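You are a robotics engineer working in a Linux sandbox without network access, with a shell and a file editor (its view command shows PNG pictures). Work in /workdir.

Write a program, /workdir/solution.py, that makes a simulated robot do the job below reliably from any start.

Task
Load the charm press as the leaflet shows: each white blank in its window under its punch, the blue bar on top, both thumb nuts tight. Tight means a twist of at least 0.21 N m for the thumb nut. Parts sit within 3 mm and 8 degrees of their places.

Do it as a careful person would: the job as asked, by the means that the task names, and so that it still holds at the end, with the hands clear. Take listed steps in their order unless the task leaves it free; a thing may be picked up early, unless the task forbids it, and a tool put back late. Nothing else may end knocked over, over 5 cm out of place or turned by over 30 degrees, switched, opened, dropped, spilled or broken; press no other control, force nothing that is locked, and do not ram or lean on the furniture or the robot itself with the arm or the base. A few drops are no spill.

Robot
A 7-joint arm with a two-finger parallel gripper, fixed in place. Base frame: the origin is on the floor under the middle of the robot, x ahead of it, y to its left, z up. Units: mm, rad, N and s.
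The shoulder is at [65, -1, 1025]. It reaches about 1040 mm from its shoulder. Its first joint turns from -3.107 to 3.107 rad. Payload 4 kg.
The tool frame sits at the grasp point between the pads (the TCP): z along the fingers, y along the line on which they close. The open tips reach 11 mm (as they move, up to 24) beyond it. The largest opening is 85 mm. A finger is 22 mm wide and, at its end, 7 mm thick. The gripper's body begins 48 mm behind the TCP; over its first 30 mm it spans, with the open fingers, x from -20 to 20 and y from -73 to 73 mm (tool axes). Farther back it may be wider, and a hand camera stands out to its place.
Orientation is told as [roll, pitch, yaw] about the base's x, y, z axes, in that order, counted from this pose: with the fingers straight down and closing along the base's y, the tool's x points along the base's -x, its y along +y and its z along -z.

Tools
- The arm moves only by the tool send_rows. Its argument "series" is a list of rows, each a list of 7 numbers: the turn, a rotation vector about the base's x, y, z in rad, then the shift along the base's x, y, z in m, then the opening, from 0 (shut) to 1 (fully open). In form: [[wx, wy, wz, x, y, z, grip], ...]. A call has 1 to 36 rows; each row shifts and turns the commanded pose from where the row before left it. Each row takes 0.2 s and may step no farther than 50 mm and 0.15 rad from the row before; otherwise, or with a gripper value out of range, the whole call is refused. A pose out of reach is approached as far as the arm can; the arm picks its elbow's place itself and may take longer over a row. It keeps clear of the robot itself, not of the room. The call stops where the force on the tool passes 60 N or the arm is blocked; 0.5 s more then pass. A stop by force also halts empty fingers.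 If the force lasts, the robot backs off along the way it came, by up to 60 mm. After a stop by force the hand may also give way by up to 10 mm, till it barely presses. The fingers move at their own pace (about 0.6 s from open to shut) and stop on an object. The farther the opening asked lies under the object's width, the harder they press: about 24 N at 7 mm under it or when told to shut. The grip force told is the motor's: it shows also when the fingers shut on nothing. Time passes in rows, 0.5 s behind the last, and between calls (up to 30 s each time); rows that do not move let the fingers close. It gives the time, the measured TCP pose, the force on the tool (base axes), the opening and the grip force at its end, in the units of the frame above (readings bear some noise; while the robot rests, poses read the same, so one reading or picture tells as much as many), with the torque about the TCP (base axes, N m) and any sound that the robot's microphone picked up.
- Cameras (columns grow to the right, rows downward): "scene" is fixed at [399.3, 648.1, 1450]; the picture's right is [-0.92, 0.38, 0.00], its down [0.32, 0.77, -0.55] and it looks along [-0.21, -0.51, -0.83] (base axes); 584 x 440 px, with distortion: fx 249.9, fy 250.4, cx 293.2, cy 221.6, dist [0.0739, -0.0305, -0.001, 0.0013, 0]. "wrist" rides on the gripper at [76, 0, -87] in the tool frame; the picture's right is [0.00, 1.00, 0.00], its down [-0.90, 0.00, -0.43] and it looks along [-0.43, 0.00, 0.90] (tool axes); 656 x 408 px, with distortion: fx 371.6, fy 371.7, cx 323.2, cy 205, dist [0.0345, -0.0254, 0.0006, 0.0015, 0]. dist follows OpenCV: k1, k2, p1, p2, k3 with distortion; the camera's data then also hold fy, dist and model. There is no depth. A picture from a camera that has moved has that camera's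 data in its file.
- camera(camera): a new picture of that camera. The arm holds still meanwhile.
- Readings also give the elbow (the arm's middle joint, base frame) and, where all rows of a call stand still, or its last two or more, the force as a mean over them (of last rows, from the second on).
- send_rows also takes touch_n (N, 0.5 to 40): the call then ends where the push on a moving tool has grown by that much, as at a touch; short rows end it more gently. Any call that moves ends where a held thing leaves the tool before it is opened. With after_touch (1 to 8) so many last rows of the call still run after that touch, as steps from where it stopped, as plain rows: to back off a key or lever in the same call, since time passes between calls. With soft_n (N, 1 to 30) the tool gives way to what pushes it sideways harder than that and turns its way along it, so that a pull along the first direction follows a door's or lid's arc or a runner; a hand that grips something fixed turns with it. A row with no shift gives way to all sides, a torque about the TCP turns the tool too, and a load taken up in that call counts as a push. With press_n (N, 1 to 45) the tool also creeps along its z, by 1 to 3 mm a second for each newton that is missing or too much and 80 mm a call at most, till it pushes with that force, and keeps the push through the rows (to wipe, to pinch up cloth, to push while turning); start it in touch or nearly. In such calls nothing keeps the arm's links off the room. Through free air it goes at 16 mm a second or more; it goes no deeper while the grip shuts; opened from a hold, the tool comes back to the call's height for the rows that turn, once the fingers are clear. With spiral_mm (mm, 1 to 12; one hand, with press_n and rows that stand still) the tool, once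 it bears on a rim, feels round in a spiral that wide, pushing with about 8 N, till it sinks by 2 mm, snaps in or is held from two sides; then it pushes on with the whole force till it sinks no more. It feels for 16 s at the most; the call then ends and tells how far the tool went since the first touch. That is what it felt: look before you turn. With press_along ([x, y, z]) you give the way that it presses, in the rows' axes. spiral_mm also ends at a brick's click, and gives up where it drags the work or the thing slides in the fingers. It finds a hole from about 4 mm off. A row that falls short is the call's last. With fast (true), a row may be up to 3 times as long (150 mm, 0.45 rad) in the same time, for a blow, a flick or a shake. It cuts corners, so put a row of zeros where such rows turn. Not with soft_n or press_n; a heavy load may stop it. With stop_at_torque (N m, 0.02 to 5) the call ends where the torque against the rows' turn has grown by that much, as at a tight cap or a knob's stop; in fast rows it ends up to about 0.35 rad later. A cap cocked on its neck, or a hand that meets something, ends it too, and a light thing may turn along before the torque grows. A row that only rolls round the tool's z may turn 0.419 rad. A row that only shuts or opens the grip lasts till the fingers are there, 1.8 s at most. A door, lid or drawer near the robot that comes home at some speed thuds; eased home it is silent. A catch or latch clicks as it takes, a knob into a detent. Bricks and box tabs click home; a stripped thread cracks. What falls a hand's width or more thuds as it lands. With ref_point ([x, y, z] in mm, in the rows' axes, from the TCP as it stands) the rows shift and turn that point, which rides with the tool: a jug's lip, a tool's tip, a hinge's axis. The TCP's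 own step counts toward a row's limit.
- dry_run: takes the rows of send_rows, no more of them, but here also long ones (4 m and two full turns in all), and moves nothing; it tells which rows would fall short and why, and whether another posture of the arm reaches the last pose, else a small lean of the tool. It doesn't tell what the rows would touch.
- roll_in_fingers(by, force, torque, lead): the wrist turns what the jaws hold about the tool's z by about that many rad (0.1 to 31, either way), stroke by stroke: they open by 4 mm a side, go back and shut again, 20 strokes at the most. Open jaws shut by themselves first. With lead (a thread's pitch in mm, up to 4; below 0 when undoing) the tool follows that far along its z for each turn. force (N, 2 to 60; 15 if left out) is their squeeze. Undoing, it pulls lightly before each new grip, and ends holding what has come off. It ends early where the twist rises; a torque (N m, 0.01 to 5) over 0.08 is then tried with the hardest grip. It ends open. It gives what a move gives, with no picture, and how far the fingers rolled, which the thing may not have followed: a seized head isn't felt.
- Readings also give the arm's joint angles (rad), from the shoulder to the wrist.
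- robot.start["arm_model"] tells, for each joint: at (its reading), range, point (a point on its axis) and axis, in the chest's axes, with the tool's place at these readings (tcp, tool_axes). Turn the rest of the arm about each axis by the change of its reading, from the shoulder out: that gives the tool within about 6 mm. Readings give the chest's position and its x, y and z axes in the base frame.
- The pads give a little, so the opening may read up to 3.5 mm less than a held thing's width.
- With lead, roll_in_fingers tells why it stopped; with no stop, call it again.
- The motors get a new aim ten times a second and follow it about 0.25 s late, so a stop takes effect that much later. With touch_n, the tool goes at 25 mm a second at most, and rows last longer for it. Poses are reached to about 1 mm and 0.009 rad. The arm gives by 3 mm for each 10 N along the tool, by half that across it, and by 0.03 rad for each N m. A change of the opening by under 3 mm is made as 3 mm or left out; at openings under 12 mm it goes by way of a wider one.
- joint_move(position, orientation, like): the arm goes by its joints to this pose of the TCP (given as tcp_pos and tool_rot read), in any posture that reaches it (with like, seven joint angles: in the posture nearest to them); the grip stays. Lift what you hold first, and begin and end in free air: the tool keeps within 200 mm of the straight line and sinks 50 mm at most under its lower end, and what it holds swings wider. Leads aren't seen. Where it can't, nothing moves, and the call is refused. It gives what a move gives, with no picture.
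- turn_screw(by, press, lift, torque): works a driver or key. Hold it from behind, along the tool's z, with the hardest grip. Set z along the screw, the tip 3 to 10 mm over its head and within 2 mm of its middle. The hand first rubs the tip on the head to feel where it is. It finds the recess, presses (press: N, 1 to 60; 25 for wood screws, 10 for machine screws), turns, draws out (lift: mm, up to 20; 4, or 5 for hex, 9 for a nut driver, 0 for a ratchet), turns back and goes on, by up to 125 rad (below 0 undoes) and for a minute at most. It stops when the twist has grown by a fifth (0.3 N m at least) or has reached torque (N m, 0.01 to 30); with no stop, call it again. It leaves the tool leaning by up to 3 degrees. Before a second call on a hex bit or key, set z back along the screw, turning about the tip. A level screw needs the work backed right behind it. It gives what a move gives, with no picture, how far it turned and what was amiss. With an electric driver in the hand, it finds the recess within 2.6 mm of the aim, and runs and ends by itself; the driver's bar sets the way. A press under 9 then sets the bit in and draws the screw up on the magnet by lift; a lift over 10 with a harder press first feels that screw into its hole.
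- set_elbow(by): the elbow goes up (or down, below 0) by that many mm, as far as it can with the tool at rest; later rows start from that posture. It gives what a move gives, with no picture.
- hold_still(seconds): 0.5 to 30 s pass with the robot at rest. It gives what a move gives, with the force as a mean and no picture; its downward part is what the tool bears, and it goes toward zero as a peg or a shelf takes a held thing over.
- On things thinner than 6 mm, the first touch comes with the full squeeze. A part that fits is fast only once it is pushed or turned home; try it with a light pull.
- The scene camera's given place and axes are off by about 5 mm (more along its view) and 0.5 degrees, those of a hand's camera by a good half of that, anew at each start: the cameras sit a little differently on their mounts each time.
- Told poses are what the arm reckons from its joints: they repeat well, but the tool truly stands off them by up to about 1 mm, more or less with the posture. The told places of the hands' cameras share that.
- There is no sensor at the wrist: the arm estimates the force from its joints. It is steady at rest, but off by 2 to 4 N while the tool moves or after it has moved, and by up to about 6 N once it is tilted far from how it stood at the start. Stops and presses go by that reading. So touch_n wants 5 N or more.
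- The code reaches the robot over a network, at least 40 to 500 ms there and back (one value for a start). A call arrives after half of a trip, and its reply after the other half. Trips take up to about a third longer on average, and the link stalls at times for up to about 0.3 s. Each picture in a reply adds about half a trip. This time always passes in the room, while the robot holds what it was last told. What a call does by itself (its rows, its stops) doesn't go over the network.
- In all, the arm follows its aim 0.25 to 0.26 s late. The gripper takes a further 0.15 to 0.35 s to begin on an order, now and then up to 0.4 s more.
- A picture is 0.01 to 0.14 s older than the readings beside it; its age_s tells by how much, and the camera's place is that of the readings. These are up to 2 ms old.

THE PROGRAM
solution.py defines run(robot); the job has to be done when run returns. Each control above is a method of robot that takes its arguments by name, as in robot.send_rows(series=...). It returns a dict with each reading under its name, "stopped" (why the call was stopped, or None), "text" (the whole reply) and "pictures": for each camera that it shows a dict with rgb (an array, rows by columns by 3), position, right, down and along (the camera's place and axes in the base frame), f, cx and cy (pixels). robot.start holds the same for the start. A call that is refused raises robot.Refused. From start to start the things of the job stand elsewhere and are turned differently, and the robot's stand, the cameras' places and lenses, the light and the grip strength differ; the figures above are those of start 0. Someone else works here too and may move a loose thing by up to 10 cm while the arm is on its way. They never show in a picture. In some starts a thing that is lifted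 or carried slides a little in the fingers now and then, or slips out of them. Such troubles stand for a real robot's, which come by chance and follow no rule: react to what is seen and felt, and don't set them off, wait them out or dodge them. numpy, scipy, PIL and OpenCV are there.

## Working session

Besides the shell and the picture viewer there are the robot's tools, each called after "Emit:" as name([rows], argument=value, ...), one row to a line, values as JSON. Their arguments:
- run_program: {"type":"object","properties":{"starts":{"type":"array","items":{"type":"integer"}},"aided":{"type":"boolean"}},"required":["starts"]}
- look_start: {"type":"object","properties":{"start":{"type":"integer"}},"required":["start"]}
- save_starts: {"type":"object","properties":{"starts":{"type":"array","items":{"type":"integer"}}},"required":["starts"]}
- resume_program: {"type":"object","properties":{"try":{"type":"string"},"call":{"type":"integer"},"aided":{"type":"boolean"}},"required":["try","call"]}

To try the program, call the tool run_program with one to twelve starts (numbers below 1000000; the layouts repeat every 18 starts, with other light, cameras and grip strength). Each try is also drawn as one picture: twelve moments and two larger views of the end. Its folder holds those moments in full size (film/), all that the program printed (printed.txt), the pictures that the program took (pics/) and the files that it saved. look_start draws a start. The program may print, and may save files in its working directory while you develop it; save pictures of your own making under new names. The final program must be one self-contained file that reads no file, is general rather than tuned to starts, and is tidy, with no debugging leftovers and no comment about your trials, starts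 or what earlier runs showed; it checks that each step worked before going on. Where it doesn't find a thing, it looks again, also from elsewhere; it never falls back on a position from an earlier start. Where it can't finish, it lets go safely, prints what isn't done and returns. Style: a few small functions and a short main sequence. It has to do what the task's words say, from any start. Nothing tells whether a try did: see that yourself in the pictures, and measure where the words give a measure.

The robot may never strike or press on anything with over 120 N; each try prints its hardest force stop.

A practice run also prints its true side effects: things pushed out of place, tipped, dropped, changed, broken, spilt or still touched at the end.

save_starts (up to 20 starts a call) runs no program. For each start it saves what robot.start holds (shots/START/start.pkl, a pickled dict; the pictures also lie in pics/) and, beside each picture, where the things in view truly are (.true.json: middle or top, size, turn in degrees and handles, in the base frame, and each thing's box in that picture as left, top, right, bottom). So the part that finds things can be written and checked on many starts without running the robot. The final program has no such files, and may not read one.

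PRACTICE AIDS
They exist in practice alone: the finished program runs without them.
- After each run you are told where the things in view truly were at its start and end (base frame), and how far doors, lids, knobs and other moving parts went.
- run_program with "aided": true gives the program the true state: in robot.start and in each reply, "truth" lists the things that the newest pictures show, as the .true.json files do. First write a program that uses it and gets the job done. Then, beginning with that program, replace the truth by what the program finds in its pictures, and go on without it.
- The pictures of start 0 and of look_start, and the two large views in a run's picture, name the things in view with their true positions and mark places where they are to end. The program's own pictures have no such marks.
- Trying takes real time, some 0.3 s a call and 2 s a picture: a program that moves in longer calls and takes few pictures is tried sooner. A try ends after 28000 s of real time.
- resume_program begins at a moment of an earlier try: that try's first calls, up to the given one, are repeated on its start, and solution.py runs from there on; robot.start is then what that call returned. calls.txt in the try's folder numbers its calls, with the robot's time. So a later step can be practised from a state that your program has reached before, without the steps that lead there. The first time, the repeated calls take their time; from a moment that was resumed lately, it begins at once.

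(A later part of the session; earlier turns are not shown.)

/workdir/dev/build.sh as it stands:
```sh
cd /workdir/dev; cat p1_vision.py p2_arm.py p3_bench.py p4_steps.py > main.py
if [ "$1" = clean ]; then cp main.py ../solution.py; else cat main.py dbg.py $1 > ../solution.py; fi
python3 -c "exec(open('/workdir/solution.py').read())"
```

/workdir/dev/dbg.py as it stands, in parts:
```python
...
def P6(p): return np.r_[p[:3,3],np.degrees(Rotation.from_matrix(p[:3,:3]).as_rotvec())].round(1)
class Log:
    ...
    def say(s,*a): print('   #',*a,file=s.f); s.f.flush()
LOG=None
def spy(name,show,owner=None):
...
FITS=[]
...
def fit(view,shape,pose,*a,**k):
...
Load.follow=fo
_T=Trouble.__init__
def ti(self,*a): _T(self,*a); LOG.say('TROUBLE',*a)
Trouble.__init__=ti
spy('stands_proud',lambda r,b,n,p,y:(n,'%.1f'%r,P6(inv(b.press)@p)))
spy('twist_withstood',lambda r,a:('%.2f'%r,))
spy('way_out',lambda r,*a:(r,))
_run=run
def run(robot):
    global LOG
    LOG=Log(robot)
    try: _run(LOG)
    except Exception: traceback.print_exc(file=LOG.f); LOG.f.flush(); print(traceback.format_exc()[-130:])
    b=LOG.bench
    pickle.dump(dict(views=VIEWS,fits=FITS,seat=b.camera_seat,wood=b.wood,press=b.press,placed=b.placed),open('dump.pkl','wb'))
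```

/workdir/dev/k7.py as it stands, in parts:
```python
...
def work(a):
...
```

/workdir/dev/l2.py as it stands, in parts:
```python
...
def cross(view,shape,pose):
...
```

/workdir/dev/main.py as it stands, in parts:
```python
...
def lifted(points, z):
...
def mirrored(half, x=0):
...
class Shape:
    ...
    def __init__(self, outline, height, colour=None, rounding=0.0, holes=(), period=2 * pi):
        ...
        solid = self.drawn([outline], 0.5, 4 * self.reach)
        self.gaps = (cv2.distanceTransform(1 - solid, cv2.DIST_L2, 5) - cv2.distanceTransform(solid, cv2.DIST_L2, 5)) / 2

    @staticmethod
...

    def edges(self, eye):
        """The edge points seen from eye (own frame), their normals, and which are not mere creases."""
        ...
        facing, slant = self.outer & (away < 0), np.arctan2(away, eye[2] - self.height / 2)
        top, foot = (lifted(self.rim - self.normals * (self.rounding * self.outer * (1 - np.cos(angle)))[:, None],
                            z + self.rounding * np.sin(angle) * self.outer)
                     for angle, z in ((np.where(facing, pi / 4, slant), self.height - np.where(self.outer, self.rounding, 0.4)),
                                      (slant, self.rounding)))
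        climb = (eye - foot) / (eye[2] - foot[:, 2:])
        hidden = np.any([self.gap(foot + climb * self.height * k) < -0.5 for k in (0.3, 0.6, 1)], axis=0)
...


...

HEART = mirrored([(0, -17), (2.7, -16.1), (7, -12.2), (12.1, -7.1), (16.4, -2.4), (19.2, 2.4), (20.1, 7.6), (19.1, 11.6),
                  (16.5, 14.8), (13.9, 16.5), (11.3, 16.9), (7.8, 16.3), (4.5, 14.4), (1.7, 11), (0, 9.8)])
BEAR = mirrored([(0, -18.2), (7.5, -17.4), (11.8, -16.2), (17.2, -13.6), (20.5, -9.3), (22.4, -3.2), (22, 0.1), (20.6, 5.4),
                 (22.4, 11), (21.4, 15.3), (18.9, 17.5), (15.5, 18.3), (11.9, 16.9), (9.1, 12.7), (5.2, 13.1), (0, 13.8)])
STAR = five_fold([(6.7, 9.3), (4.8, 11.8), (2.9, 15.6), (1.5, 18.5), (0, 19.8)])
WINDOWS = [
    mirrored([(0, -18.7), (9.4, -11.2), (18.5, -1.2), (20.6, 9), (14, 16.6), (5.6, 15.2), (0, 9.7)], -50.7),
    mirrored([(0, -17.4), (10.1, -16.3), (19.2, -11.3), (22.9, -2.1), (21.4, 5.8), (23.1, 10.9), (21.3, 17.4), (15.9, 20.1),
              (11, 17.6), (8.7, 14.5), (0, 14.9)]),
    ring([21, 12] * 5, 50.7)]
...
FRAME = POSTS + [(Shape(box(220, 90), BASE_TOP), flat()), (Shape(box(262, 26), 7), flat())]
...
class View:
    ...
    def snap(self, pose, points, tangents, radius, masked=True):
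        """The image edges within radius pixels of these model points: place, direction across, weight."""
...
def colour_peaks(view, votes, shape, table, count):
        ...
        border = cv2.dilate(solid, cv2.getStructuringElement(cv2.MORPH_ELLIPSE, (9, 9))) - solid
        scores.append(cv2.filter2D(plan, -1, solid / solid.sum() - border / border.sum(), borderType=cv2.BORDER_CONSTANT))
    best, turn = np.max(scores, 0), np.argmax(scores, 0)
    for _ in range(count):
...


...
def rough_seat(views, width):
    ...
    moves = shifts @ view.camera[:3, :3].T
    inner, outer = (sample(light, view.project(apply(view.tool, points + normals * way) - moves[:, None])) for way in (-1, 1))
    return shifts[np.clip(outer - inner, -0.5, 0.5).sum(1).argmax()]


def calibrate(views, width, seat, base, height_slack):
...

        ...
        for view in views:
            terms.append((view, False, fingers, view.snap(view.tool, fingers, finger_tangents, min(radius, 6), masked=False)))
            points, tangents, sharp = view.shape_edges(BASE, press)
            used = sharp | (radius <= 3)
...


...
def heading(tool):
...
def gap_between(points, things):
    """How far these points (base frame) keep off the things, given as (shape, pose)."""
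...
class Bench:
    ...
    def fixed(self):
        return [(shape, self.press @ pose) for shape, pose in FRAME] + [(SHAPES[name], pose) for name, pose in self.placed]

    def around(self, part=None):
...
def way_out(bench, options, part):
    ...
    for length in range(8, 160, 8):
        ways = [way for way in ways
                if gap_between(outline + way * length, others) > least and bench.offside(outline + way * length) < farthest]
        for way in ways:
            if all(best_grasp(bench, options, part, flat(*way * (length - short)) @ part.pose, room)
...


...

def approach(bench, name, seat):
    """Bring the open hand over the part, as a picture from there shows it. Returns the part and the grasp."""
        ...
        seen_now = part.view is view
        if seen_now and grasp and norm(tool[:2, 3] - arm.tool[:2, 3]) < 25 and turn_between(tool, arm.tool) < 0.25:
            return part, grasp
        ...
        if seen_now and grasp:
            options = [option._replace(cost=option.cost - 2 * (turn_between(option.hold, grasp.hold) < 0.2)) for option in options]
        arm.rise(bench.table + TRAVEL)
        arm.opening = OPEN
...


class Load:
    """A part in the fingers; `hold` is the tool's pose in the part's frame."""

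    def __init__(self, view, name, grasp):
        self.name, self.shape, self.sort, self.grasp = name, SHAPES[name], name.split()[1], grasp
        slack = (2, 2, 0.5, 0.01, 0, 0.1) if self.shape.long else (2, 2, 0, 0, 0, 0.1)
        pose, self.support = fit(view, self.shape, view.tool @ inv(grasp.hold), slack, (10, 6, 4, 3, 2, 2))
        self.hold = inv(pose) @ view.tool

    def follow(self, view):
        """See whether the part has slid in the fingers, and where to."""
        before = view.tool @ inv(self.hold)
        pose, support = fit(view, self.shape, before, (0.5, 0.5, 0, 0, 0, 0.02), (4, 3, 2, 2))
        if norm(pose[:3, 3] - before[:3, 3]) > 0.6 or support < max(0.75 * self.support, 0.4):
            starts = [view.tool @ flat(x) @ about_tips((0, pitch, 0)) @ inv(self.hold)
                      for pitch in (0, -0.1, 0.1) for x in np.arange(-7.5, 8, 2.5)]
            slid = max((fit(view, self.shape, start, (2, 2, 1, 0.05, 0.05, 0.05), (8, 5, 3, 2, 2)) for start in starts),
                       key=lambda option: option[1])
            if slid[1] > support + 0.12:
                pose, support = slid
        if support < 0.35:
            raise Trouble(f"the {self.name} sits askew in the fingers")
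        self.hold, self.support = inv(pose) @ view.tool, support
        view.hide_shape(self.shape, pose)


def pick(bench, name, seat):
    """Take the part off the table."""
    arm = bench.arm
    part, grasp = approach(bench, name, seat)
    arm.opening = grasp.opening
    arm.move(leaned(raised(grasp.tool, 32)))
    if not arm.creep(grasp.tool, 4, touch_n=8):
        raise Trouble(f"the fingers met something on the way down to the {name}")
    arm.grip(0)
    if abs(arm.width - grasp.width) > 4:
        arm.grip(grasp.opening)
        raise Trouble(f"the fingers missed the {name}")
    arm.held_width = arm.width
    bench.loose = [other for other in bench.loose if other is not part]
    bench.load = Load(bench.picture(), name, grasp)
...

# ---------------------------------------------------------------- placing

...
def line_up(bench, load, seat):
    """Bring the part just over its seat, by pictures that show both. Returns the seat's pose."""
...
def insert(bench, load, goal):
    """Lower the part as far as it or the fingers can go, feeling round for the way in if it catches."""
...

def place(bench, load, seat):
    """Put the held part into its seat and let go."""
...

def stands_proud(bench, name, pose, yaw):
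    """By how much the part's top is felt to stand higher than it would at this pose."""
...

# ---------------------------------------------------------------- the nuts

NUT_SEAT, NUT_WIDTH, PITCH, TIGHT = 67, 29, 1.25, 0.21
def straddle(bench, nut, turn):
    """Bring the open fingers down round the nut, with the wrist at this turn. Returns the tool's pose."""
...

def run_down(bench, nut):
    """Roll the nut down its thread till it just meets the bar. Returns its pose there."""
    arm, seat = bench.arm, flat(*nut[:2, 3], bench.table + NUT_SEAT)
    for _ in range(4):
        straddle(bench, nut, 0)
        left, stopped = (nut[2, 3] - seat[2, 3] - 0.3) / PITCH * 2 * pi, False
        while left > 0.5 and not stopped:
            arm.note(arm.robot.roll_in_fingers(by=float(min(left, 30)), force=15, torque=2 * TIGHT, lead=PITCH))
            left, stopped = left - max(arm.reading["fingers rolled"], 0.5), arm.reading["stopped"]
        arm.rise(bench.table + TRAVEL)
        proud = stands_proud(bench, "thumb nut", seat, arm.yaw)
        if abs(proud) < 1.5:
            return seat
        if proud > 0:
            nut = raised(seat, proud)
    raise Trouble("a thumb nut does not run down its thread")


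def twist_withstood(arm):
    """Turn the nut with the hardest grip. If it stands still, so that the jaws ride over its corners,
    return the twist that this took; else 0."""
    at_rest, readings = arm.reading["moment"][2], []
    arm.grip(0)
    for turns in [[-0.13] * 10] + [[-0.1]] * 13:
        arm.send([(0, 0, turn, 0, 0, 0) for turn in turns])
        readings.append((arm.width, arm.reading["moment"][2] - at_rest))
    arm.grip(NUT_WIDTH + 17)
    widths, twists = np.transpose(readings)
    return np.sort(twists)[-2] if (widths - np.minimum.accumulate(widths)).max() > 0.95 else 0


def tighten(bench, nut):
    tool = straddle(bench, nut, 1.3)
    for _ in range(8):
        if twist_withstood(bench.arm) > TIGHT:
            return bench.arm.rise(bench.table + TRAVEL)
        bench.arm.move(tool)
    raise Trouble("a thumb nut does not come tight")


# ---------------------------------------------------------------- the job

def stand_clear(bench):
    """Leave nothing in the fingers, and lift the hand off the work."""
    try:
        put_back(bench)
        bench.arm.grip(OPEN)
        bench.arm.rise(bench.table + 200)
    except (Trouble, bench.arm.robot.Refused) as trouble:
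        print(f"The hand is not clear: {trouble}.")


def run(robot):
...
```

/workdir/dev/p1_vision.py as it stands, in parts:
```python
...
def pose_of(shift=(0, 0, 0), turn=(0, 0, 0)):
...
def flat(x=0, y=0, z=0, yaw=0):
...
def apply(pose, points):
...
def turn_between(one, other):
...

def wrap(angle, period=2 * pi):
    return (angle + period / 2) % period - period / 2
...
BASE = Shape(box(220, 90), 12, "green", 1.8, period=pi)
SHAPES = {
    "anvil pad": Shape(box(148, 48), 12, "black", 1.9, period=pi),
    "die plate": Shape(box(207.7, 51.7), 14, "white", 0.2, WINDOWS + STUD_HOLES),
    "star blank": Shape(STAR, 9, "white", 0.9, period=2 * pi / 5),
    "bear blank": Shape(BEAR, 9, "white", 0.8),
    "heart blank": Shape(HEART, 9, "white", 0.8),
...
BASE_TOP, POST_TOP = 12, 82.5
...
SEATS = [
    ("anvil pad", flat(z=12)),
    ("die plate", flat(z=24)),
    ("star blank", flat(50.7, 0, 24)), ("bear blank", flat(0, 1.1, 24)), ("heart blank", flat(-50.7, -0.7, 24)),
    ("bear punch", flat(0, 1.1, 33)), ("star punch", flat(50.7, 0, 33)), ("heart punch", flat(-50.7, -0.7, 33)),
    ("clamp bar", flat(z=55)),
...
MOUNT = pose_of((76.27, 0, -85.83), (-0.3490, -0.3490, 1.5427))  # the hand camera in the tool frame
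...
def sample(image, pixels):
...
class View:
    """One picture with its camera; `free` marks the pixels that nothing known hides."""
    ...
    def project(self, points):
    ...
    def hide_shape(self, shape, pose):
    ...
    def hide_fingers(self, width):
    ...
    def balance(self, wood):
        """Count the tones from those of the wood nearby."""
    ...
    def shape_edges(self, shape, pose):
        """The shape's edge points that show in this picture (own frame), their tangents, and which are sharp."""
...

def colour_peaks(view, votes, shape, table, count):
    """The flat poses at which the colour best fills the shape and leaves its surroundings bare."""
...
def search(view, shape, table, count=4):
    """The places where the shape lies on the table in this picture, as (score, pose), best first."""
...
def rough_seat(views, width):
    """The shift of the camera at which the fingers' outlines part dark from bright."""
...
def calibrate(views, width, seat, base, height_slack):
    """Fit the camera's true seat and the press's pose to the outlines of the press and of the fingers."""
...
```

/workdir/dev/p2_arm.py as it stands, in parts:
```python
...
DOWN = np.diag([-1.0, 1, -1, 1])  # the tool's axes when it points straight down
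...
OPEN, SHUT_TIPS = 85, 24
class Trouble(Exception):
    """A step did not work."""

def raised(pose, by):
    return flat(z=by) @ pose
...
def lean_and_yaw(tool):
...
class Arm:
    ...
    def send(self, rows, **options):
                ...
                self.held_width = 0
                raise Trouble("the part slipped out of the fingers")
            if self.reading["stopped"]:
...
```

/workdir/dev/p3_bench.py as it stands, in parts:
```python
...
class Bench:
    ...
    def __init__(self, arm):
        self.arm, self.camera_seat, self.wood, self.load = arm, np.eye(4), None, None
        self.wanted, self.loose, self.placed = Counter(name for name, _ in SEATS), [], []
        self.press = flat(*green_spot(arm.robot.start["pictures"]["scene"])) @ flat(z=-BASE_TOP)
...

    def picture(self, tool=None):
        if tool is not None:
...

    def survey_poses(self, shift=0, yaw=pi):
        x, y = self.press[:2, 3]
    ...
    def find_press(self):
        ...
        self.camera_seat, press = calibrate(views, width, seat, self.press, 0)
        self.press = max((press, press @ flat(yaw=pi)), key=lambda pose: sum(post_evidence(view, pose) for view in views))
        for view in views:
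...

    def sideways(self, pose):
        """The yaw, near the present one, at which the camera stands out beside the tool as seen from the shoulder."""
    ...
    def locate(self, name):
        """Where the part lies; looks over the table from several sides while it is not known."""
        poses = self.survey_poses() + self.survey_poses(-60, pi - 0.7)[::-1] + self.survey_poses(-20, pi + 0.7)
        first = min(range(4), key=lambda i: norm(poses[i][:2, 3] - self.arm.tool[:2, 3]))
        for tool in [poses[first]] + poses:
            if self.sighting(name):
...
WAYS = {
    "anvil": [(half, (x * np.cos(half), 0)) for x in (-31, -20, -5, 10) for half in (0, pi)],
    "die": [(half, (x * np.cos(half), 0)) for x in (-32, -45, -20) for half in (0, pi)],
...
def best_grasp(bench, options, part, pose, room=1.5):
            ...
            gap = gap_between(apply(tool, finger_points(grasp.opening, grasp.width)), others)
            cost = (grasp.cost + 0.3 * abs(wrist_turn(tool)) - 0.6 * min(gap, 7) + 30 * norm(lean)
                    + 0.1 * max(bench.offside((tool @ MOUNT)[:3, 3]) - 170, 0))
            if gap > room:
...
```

```bash
cd /workdir/dev && mkdir -p v018 && cp p1_vision.py p2_arm.py p3_bench.py p4_steps.py dbg.py v018/ && python3 - <<'EOF'
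s=open('p1_vision.py').read()
s=s.replace('''def colour_peaks(''','''def ends_shown(view, shape, pose):
    """How well the colour's border follows those edges that lie across the shape (0.5 if none is in view)."""
    points, tangents, sharp = view.shape_edges(shape, pose)
    votes, weights, normals = view.votes(shape.colour), sharp * tangents[:, 1] ** 2, np.cross(tangents, (0, 0, 1))
    inner, outer = (sample(votes, view.project(apply(pose, points + normals * way))) for way in (-4, 4))
    return (weights @ (inner - outer) / 2 + 1) / (weights.sum() + 2)


def colour_peaks(''')
open('p1_vision.py','w').write(s)

s=open('p2_arm.py').read()
s=s.replace('''def raised(pose''','''class Slip(Trouble):
    """What was held has left the fingers."""


def persist(step, *arguments):
    """Carry out a step, starting it over when something goes wrong."""
    for _ in range(5):
        try:
            return step(*arguments)
        except Trouble as trouble:
            print(f"Trying again, as {trouble}.")
    return step(*arguments)


def raised(pose''')
s=s.replace('raise Trouble("the part slipped out','raise Slip("the part slipped out')
open('p2_arm.py','w').write(s)

s=open('p3_bench.py').read()
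a=s.index('    def survey_poses'); b=s.index('    def sideways')
s=s[:a]+'''    def lookouts(self):
        """Poses from which to look over the table: four in a row, and the same again from two other sides."""
        x, y = self.press[:2, 3]
        return [camera_over(x + shift, y + dy, self.table, 380, yaw, 0.44)
                for shift, yaw, order in ((-15, pi, 1), (-75, pi - 0.7, -1), (-35, pi + 0.7, 1))
                for dy in (310, 90, -130, -350)[::order]]

    def spot_press(self):
        """Look over the table till the press shows, with a first guess at the camera's seat. Returns the pictures."""
        self.camera_seat, self.wood, lookouts = np.eye(4), None, self.lookouts()
        views = [self.picture(tool) for tool in lookouts[:4]]
        self.wood = np.median(np.concatenate([view.tones[:250].reshape(-1, 3) for view in views]), 0)
        self.camera_seat = pose_of(rough_seat(views, self.arm.width))
        views = [self.corrected(view) for view in views]
        found = [option for view in views for option in search(view, BASE, self.table, 2)]
        for tool in lookouts[4:]:
            found = found or search(self.picture(tool), BASE, self.table, 2)
        if not found:
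            raise Trouble("the press is not to be seen")
        self.press = max(found, key=lambda option: option[0])[1]
        return views

    def find_press(self):
        """Find the press, calibrate the camera on it, feel its height, and note the loose parts."""
        arm = self.arm
        arm.rise(self.table + TRAVEL)
        arm.unwind(flat(self.press[0, 3] - 130, self.press[1, 3], self.table + 315))
        arm.grip(OPEN)
        views, width = self.spot_press(), arm.width
        views += [self.picture(camera_over(*self.press[:3, 3] + (0, 0, 10), distance, yaw))
                  for yaw, distance in ((-pi / 2, 290), (pi, 230), (pi / 2, 290))]
        seat, self.press = calibrate(views, width, self.camera_seat, self.press, 50)
        height = min(self.feel(self.press @ flat(x, 0, BASE_TOP)) for x in (0, 10)) - BASE_TOP
        if abs(height - self.table) > 5:
            raise Trouble("the press is not felt where it is seen")
        self.press[2, 3] = height
        self.camera_seat, press = calibrate(views, width, seat, self.press, 0)
        self.press = max((press, press @ flat(yaw=pi)), key=lambda pose: sum(posts_shown(view, pose) for view in views))
        for view in views:
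            self.update(view)

'''+s[b:]
a=s.index('    def picture(self'); b=s.index('    def lookouts')
s=s[:a]+'''    def corrected(self, view):
        view.camera = view.tool @ MOUNT @ self.camera_seat
        view.hide_fingers(self.arm.width)
        view.balance(self.wood)
        return view

    def picture(self, tool=None):
        if tool is not None:
            self.go(tool)
        view = View(self.arm.robot.camera(camera="wrist")["pictures"]["wrist"])
        self.arm.track(view.tool)
        return view if self.wood is None else self.corrected(view)

'''+s[b:]
s=s.replace("self.camera_seat, self.wood, lookouts = np.eye(4), None, self.lookouts()","self.wood, lookouts = None, self.lookouts()")
s=s.replace('''        poses = self.survey_poses() + self.survey_poses(-60, pi - 0.7)[::-1] + self.survey_poses(-20, pi + 0.7)
        first = min(range(4), key=lambda i: norm(poses[i][:2, 3] - self.arm.tool[:2, 3]))
        for tool in [poses[first]] + poses:''','''        lookouts = self.lookouts()
        for tool in [min(lookouts[:4], key=lambda tool: norm(tool[:2, 3] - self.arm.tool[:2, 3]))] + lookouts:''')
s=s.replace('''        self.wanted, self.loose, self.placed = Counter(name for name, _ in SEATS), [], []''','''        self.wanted, self.loose, self.placed, self.tried = Counter(name for name, _ in SEATS), [], [], []''')
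s=s.replace('''            cost = (grasp.cost + 0.3 * abs(wrist_turn(tool)) - 0.6 * min(gap, 7) + 30 * norm(lean)
                    + 0.1 * max(bench.offside((tool @ MOUNT)[:3, 3]) - 170, 0))''','''            tries = sum(alike(tool, other, 6) for other in bench.tried)
            cost = (grasp.cost + 0.3 * abs(wrist_turn(tool)) - 0.6 * min(gap, 7) + 30 * norm(lean) + 0.7 * tries ** 2
                    + 0.1 * max(bench.offside((tool @ MOUNT)[:3, 3]) - 170, 0))''')
s=s.replace("for x in (-31, -20, -5, 10)","for x in (-31, -20, -5)")
open('p3_bench.py','w').write(s)

s=open('p1_vision.py').read()
s=s.replace('post_evidence','posts_shown')
s=s.replace('''def wrap(angle''','''def alike(one, other, distance):
    """Whether two poses are turned much the same way and lie within this distance, as seen from above."""
    return norm(one[:2, 3] - other[:2, 3]) < distance and turn_between(one, other) < 0.25


def wrap(angle''')
open('p1_vision.py','w').write(s)
EOF
cat > p4_steps.py <<'EOF'
# ---------------------------------------------------------------- picking

def top_of(name, pose):
    """A solid spot on the part's top."""
    return pose @ flat(0, {"die plate": -21, "thumb nut": 13}.get(name, 0), SHAPES[name].height)


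def slide(bench, part, shift):
    """Draw a part over the table under the shut fingertips."""
    arm, top = bench.arm, top_of(part.name, part.pose) if SHAPES[part.name].long else part.pose
    if abs(bench.feel(flat(*top[:2, 3], part.pose[2, 3] + SHAPES[part.name].height))
           - part.pose[2, 3] - SHAPES[part.name].height) > 4:
        raise Trouble(f"the fingertips missed the {part.name}")
    arm.creep(flat(*shift) @ arm.tool, 4, press_n=10, press_along=[0, 0, -1])
    bench.loose = [other._replace(pose=flat(*shift) @ part.pose) if other is part else other for other in bench.loose]
EOF
python3 - <<'EOF'
old=open('/workdir/dev/v018/p4_steps.py').read()
s=old
a=s.index('class Load'); b=s.index('# ---------------------------------------------------------------- placing')
s=s[:a]+'''class Load:
    """A part in the fingers; `hold` is the tool's pose in the part's frame."""

    def __init__(self, view, name, grasp):
        self.name, self.shape, self.sort = name, SHAPES[name], name.split()[1]
        self.grasp, self.hold = grasp, grasp.hold
        slack = (2, 2, 0.5, 0.01, 0, 0.1) if self.shape.long else (2, 2, 0, 0, 0, 0.1)
        pose, self.support = self.best_fit(view, (-2.5, 0, 2.5), (0,), slack, (10, 6, 4, 3, 2, 2))
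        self.hold = inv(pose) @ view.tool
        if self.support < 0.3 or self.shape.long and (self.support < 0.45 or ends_shown(view, self.shape, pose) < 0.2):
            raise Trouble(f"the {name} does not lie where it was seen")

    def best_fit(self, view, shifts, pitches, slack, radii):
        """The best of the fits that start from these slides of the part between the pads."""
        starts = [view.tool @ flat(x) @ about_tips((0, pitch, 0)) @ inv(self.hold) for pitch in pitches for x in shifts]
        return max((fit(view, self.shape, start, slack, radii) for start in starts), key=lambda option: option[1])

    def follow(self, view):
        """See whether the part has slid in the fingers, and where to."""
        before = view.tool @ inv(self.hold)
        pose, support = fit(view, self.shape, before, (0.5, 0.5, 0, 0, 0, 0.02), (4, 3, 2, 2))
        if norm(pose[:3, 3] - before[:3, 3]) > 0.6 or support < max(0.75 * self.support, 0.4):
            slack = (2, 2, 1, 0.05, 0.05, 0.05)
            slid = self.best_fit(view, np.arange(-7.5, 8, 2.5), (0, -0.1, 0.1), slack, (8, 5, 3, 2, 2))
            if slid[1] > support + 0.12:
                pose, support = slid
        if support < 0.35:
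            raise Trouble(f"the {self.name} sits askew in the fingers")
        self.hold, self.support = inv(pose) @ view.tool, support
        view.hide_shape(self.shape, pose)


def pick(bench, name, seat):
    """Take the part off the table."""
    arm = bench.arm
    part, grasp = approach(bench, name, seat)
    bench.grasp, arm.opening = grasp, grasp.opening
    bench.tried.append(grasp.tool)
    arm.move(leaned(raised(grasp.tool, 32)))
    if not arm.creep(grasp.tool, 4, touch_n=8):
        raise Trouble(f"the fingers met something on the way down to the {name}")
    arm.grip(0)
    if abs(arm.width - grasp.width) > 4:
        arm.grip(grasp.opening)
        raise Trouble(f"the fingers missed the {name}")
    arm.held_width = arm.width
    bench.loose = [other for other in bench.loose if other is not part]
    load = Load(bench.picture(), name, grasp)
    arm.move(leaned(raised(grasp.tool, 25)))
    load.follow(bench.picture())
    return load


def put_back(bench):
    """Set what the fingers hold down where it was taken, and lift the hand clear."""
    arm, grasp = bench.arm, bench.grasp
    if arm.held_width:
        if not alike(arm.tool, grasp.tool, 5):
            arm.rise(bench.table + TRAVEL)
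            bench.go(raised(grasp.tool, bench.table + TRAVEL - grasp.tool[2, 3]))
        arm.creep(grasp.tool, 4, touch_n=25)
        arm.grip(grasp.opening)
    arm.rise(bench.table + TRAVEL)


'''+s[b:]
a=s.index('def place(bench'); b=s.index('# ---------------------------------------------------------------- the nuts')
s=s[:a]+'''def stands_proud(bench, name, pose, yaw, allowed):
    """By how much the part's top is felt to stand higher than at this pose; felt twice if that is not allowed."""
    top = top_of(name, flat(*pose[:3, 3], yaw) @ flat(0, 13) if name == "thumb nut" else pose)
    proud = bench.feel(top, yaw) - top[2, 3]
    return proud if proud < allowed else bench.feel(top, yaw) - top[2, 3]


def check_seated(bench, load, seat):
    """Check by eye and by touch that the part has come to rest in its seat, and note where it is."""
    arm, goal, allowed = bench.arm, bench.press @ seat, 6.5 if load.sort == "blank" else 1.8
    tool = flat(*(goal @ load.hold)[:2, 3], bench.table + TRAVEL, lean_and_yaw(goal @ load.hold)[1]) @ DOWN
    arm.rise(bench.table + TRAVEL)
    arm.opening = OPEN
    pose, _ = fit(bench.picture(tool), load.shape, goal, (1.5, 1.5, 0, 0, 0, 0.03), (5, 3, 2, 2))
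    proud = stands_proud(bench, load.name, pose, arm.yaw, allowed)
    if proud > allowed:
        bench.loose.append(Sighting(1, load.name, raised(pose, proud), None))
    if not -2.5 < proud <= allowed:
        raise Trouble(f"the {load.name} is not in its seat")
    bench.placed.append((load.name, pose))
    bench.wanted[load.name] -= 1


def install(bench, name, seat):
    """Fetch a part and seat it. One that slips may have fallen into its seat, so that is checked all the same."""
    put_back(bench)
    load = pick(bench, name, seat)
    seat = seat @ flat(yaw=load.grasp.turn)
    try:
        insert(bench, load, line_up(bench, load, seat))
        bench.arm.grip(bench.arm.width + 10)
    except Slip:
        print(f"The {name} slipped out of the fingers.")
    check_seated(bench, load, seat)


'''+s[b:]
a=s.index('def run_down'); b=s.index('def stand_clear')
s=s[:a]+'''def run_down(bench, nut):
    """Roll the nut down its thread till it just meets the bar. Returns its pose there."""
    arm, seat = bench.arm, flat(*nut[:2, 3], bench.table + NUT_SEAT)
    for _ in range(4):
        straddle(bench, nut, 0)
        left, stopped = (nut[2, 3] - seat[2, 3] - 0.3) / PITCH * 2 * pi, False
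        while left > 0.5 and not stopped:
            arm.note(arm.robot.roll_in_fingers(by=float(min(left, 30)), force=15, torque=2 * TIGHT, lead=PITCH))
            left, stopped = left - max(arm.reading["fingers rolled"], 0.5), arm.reading["stopped"]
        arm.rise(bench.table + TRAVEL)
        proud = stands_proud(bench, "thumb nut", seat, arm.yaw, 1.5)
        if abs(proud) < 1.5:
            return seat
        if proud > 0:
            nut = raised(seat, proud)
    raise Trouble("a thumb nut does not run down its thread")


def twist_withstood(bench, nut):
    """Give the nut one stroke with the hardest grip. If it ends by standing still, so that the jaws are
    forced apart by its corners, return the twist that this took (N m); else 0."""
    arm, readings = bench.arm, []
    straddle(bench, nut, 1.3)
    at_rest = arm.reading["moment"][2]
    arm.grip(0)
    for turns in [[-0.13] * 10] + [[-0.1]] * 13:
        arm.send([(0, 0, turn, 0, 0, 0) for turn in turns])
        readings.append((arm.width, arm.reading["moment"][2]))
    arm.grip(NUT_WIDTH + 17)
    widths, moments = np.transpose(readings)
    twist = np.sort(moments)[-2] - (at_rest + arm.reading["moment"][2]) / 2
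    return twist if (widths - np.minimum.accumulate(widths)).max() > 0.95 else 0


def tighten(bench, nuts):
    """Turn the nuts by turns, so that the bar stays level, till both are found tight one after the other."""
    twists = [0]
    for nut in nuts * 9:
        twists.append(twist_withstood(bench, nut))
        if min(twists[-2:]) > TIGHT:
            return twists[-2:]
    raise Trouble("a thumb nut does not come tight")


# ---------------------------------------------------------------- the job

'''+s[b:]
a=s.index('def run(robot)')
s=s[:a]+'''def run(robot):
    bench = Bench(Arm(robot))
    try:
        persist(bench.find_press)
        for name, seat in SEATS:
            persist(install, bench, name, seat)
        nuts = [persist(run_down, bench, pose) for name, pose in bench.placed if name == "thumb nut"]
        twists = persist(tighten, bench, nuts)
        print("The press is loaded; its thumb nuts withstand {:.2f} and {:.2f} N m.".format(*twists))
    except (Trouble, robot.Refused) as trouble:
        undone = [f"seating the {name}" for name in bench.wanted.elements()] + ["tightening the thumb nuts"]
        print(f"Stopped, as {trouble}. Not done: {', '.join(undone)}.")
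    stand_clear(bench)
'''
s=s.replace('''        if seen_now and grasp and norm(tool[:2, 3] - arm.tool[:2, 3]) < 25 and turn_between(tool, arm.tool) < 0.25:''','''        if seen_now and grasp and alike(tool, arm.tool, 25):''')
open('/workdir/dev/p4_steps.py','w').write(s)
s=open('/workdir/dev/p3_bench.py').read()
s=s.replace("self.arm, self.camera_seat, self.wood, self.load = arm, np.eye(4), None, None","self.arm, self.camera_seat, self.wood, self.grasp = arm, np.eye(4), None, None")
open('/workdir/dev/p3_bench.py','w').write(s)
s=open('/workdir/dev/dbg.py').read()
s=s.replace("lambda r,b,n,p,y:","lambda r,b,n,p,y,a:").replace("spy('twist_withstood',lambda r,a:","spy('ends_shown',lambda r,*a:('%.2f'%r,))\nspy('twist_withstood',lambda r,*a:")
s=s.replace("_T=Trouble.__init__","""_li=Load.__init__
def li(self,view,name,grasp):
    try: _li(self,view,name,grasp)
    finally: LOG.say('held',name,P6(inv(grasp.hold)@self.hold),'%.2f'%self.support); FITS.append((view.n,'__init__',[name],view.tool@inv(grasp.hold),view.tool@inv(self.hold),self.support))
Load.__init__=li
_T=Trouble.__init__""")
open('/workdir/dev/dbg.py','w').write(s)
EOF
sh build.sh; cat t5.py | head -30
```

```text
exec(open('/workdir/dev/main.py').read())
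import pickle,json,time
np.set_printoptions(precision=1,suppress=True,linewidth=170)
from lib import data
BX=[613,663,563,613,663,663,513,563,513,663,513,613,613,613,663,513,563,563];BY=[200,50,200,150,100,100,250,200,100,150,150,100,100,250,150,150,150,150]
for s in range(18):
    st=pickle.load(open(f'/workdir/shots/{s}/start.pkl','rb'))
    class R: start=st
    b=Bench(Arm(R)); g=b.press[:2,3]-(BX[s],BY[s]); b.press=flat(BX[s],BY[s],735,-pi/2)
    T={}
    for r in data(s):
        for t in r['truth']: T[t['name'],tuple(t['centre'])]=t
    for t in T.values():
        if t['name'] in SHAPES: b.loose.append(Sighting(1,t['name'],flat(*t['centre'][:2],735,np.radians(t['yaw']))@flat(y=-1.9*('star' in t['name'])),None))
    out=[]; t0=time.time()
    for name,seat in SEATS:
        p=b.sighting(name); o=grasps(b,name,seat); g_=best_grasp(b,o,p,p.pose)
        if g_ is None:
            try: out.append((name,way_out(b,o,p)[:2].round().tolist()))
            except Trouble: out.append((name,'STUCK'))
        elif g_.opening-g_.width<10: out.append((name,'tight'))
        if g_ and norm(lean_and_yaw(g_.tool)[0])>.001: out.append((name,'lean',lean_and_yaw(g_.tool)[0].round(2).tolist(),round(norm(apply(g_.tool,(0,0,-WRIST))-SHOULDER))))
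        b.loose=[q for q in b.loose if q is not p]; b.placed.append((name,b.press@seat))
    print(s,g,out,'%.1f'%(time.time()-t0))
```

```bash
cd /workdir/dev && export OMP_NUM_THREADS=1 && python3 - <<'EOF'
s=open('p4_steps.py').read()
a=s.index('def run_down'); b=s.index('def twist_withstood')
s=s[:a]+'''def run_down(bench, nut):
    """Roll the nut down its thread till it just meets the bar. Returns its pose there."""
    arm, seat, yaw = bench.arm, flat(*nut[:2, 3], bench.table + NUT_SEAT), heading(nut) - pi
    gap = stands_proud(bench, "thumb nut", raised(seat, 4), yaw, 6) + 4
    if 1.5 < gap < 10:
        straddle(bench, raised(seat, gap), 0)
        left, stopped = (gap - 0.6) / PITCH * 2 * pi, False
        while left > 0.5 and not stopped:
            arm.note(arm.robot.roll_in_fingers(by=float(min(left, 30)), force=15, torque=2 * TIGHT, lead=PITCH))
            left, stopped = left - max(arm.reading["fingers rolled"], 0.5), arm.reading["stopped"]
        arm.rise(bench.table + TRAVEL)
        gap = stands_proud(bench, "thumb nut", seat, yaw, 1.5)
    if abs(gap) > 1.5:
        raise Trouble("a thumb nut has not run down its thread")
    return seat


'''+s[b:]
s=s.replace("nuts * 9","nuts * 6")
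a=s.index('def stand_clear'); b=s.index('def run(robot)')
s=s[:a]+'''def stand_clear(bench):
    """Leave nothing in the fingers, and lift the hand off the work."""
    try:
        persist(put_back, bench)
        bench.arm.rise(bench.table + 200)
    except (Trouble, bench.arm.robot.Refused) as trouble:
        print(f"The hand is not clear, as {trouble}.")


'''+s[b:]
open('p4_steps.py','w').write(s)
EOF
sh build.sh; python3 t5.py 2>&1 | cut -c1-220 | head -20; python3 -m pyflakes main.py 2>&1 | head; awk 'length>120{print FILENAME": "FNR": "length}' p1_vision.py p2_arm.py p3_bench.py p4_steps.py
```

```text
0 [ 3. -4.] [] 0.4
1 [  5. -10.] [('die plate', 'lean', [0.0, -0.0, 0.0], 723), ('heart punch', [-30.0, 12.0])] 0.4
2 [ 1. -8.] [] 0.3
3 [15. -6.] [('bear blank', [-6.0, 15.0])] 0.4
4 [-3. -8.] [('die plate', [-11.0, 11.0])] 0.4
5 [5. 4.] [('die plate', [24.0, 0.0])] 0.5
6 [11. -2.] [('anvil pad', 'lean', [0.07, -0.08, 0.0], 723)] 0.4
7 [-3. -4.] [] 0.4
8 [  3. -20.] [] 0.3
9 [  5. -22.] [('die plate', [-22.0, 9.0]), ('bear blank', [-22.0, -9.0])] 0.4
10 [  3. -14.] [] 0.4
11 [3. 4.] [('heart punch', 'lean', [-0.0, -0.01, 0.0], 723)] 0.3
12 [ -5. -12.] [] 0.4
13 [-1.  2.] [('die plate', 'lean', [0.01, -0.03, 0.0], 723)] 0.4
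14 [  5. -10.] [('die plate', 'lean', [0.0, -0.01, 0.0], 723)] 0.4
15 [-5. 26.] [] 0.4
16 [ 1. -6.] [] 0.3
17 [  5. -10.] [] 0.3
python3.13: No module named pyflakes
p1_vision.py: 98: 121
p1_vision.py: 116: 128
p1_vision.py: 127: 121
p1_vision.py: 129: 124
p1_vision.py: 130: 122
p1_vision.py: 134: 124
p1_vision.py: 336: 122
p1_vision.py: 383: 126
p1_vision.py: 409: 126
p3_bench.py: 49: 123
p3_bench.py: 257: 124
p4_steps.py: 33: 131
```

```bash
cd /workdir/dev && export OMP_NUM_THREADS=1 && python3 - <<'EOF'
def sub(f,*pairs):
    s=open(f).read()
    for a,b in pairs:
        assert a in s,(f,a); s=s.replace(a,b)
    open(f,'w').write(s)
sub('p1_vision.py',
('''        self.gaps = (cv2.distanceTransform(1 - solid, cv2.DIST_L2, 5) - cv2.distanceTransform(solid, cv2.DIST_L2, 5)) / 2
''','''        outside, inside = (cv2.distanceTransform(area, cv2.DIST_L2, 5) for area in (1 - solid, solid))
        self.gaps = (outside - inside) / 2
'''),
('''        top, foot = (lifted(self.rim - self.normals * (self.rounding * self.outer * (1 - np.cos(angle)))[:, None],
                            z + self.rounding * np.sin(angle) * self.outer)
                     for angle, z in ((np.where(facing, pi / 4, slant), self.height - np.where(self.outer, self.rounding, 0.4)),
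                                      (slant, self.rounding)))
''','''        top = self.on_rounding(np.where(facing, pi / 4, slant), self.height - np.where(self.outer, self.rounding, 0.4))
        foot = self.on_rounding(slant, self.rounding)
'''),
('''    def edges(self, eye):''','''    def on_rounding(self, angle, z):
        """The rim's points at this angle up the rounding whose middle lies at height z."""
        radius = self.rounding * self.outer
        return lifted(self.rim - self.normals * (radius * (1 - np.cos(angle)))[:, None], z + radius * np.sin(angle))

    def edges(self, eye):'''),
('''HEART = mirrored([(0, -17), (2.7, -16.1), (7, -12.2), (12.1, -7.1), (16.4, -2.4), (19.2, 2.4), (20.1, 7.6), (19.1, 11.6),
                  (16.5, 14.8), (13.9, 16.5), (11.3, 16.9), (7.8, 16.3), (4.5, 14.4), (1.7, 11), (0, 9.8)])
BEAR = mirrored([(0, -18.2), (7.5, -17.4), (11.8, -16.2), (17.2, -13.6), (20.5, -9.3), (22.4, -3.2), (22, 0.1), (20.6, 5.4),
                 (22.4, 11), (21.4, 15.3), (18.9, 17.5), (15.5, 18.3), (11.9, 16.9), (9.1, 12.7), (5.2, 13.1), (0, 13.8)])
''','''HEART = mirrored([(0, -17), (2.7, -16.1), (7, -12.2), (12.1, -7.1), (16.4, -2.4), (19.2, 2.4), (20.1, 7.6),
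                  (19.1, 11.6), (16.5, 14.8), (13.9, 16.5), (11.3, 16.9), (7.8, 16.3), (4.5, 14.4), (1.7, 11),
                  (0, 9.8)])
BEAR = mirrored([(0, -18.2), (7.5, -17.4), (11.8, -16.2), (17.2, -13.6), (20.5, -9.3), (22.4, -3.2), (22, 0.1),
                 (20.6, 5.4), (22.4, 11), (21.4, 15.3), (18.9, 17.5), (15.5, 18.3), (11.9, 16.9), (9.1, 12.7),
                 (5.2, 13.1), (0, 13.8)])
'''),
('''(23.1, 10.9), (21.3, 17.4), (15.9, 20.1),
              (11, 17.6)''','''(23.1, 10.9), (21.3, 17.4),
              (15.9, 20.1), (11, 17.6)'''),
('''        scores.append(cv2.filter2D(plan, -1, solid / solid.sum() - border / border.sum(), borderType=cv2.BORDER_CONSTANT))
''','''        pattern = solid / solid.sum() - border / border.sum()
        scores.append(cv2.filter2D(plan, -1, pattern, borderType=cv2.BORDER_CONSTANT))
'''),
('''    inner, outer = (sample(light, view.project(apply(view.tool, points + normals * way) - moves[:, None])) for way in (-1, 1))
''','''    inner, outer = (sample(light, view.project(apply(view.tool, points + normals * way) - moves[:, None]))
                    for way in (-1, 1))
'''),
('''            terms.append((view, False, fingers, view.snap(view.tool, fingers, finger_tangents, min(radius, 6), masked=False)))
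''','''            on_fingers = view.snap(view.tool, fingers, finger_tangents, min(radius, 6), masked=False)
            terms.append((view, False, fingers, on_fingers))
'''))
sub('p3_bench.py',
('''        return [(shape, self.press @ pose) for shape, pose in FRAME] + [(SHAPES[name], pose) for name, pose in self.placed]
''','''        """The press and the parts in it, as (shape, pose)."""
        frame = [(shape, self.press @ pose) for shape, pose in FRAME]
        return frame + [(SHAPES[name], pose) for name, pose in self.placed]
'''),
('''        ways = [way for way in ways
                if gap_between(outline + way * length, others) > least and bench.offside(outline + way * length) < farthest]
''','''        ways = [way for way in ways if gap_between(outline + way * length, others) > least
                and bench.offside(outline + way * length) < farthest]
'''))
sub('p4_steps.py',
('''            options = [option._replace(cost=option.cost - 2 * (turn_between(option.hold, grasp.hold) < 0.2)) for option in options]
''','''            options = favouring(options, grasp)
'''),
('''def approach(''','''def favouring(options, grasp):
    """The grasps with those of this one's turn made cheaper, so that the hand does not waver between two."""
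    return [option._replace(cost=option.cost - 2 * alike(option.hold, grasp.hold, np.inf)) for option in options]


def approach('''))
EOF
sh build.sh; awk 'length>120{print FILENAME": "FNR": "length}' p1_vision.py p2_arm.py p3_bench.py p4_steps.py; wc main.py
```

```text
 1107  6751 53289 main.py
```

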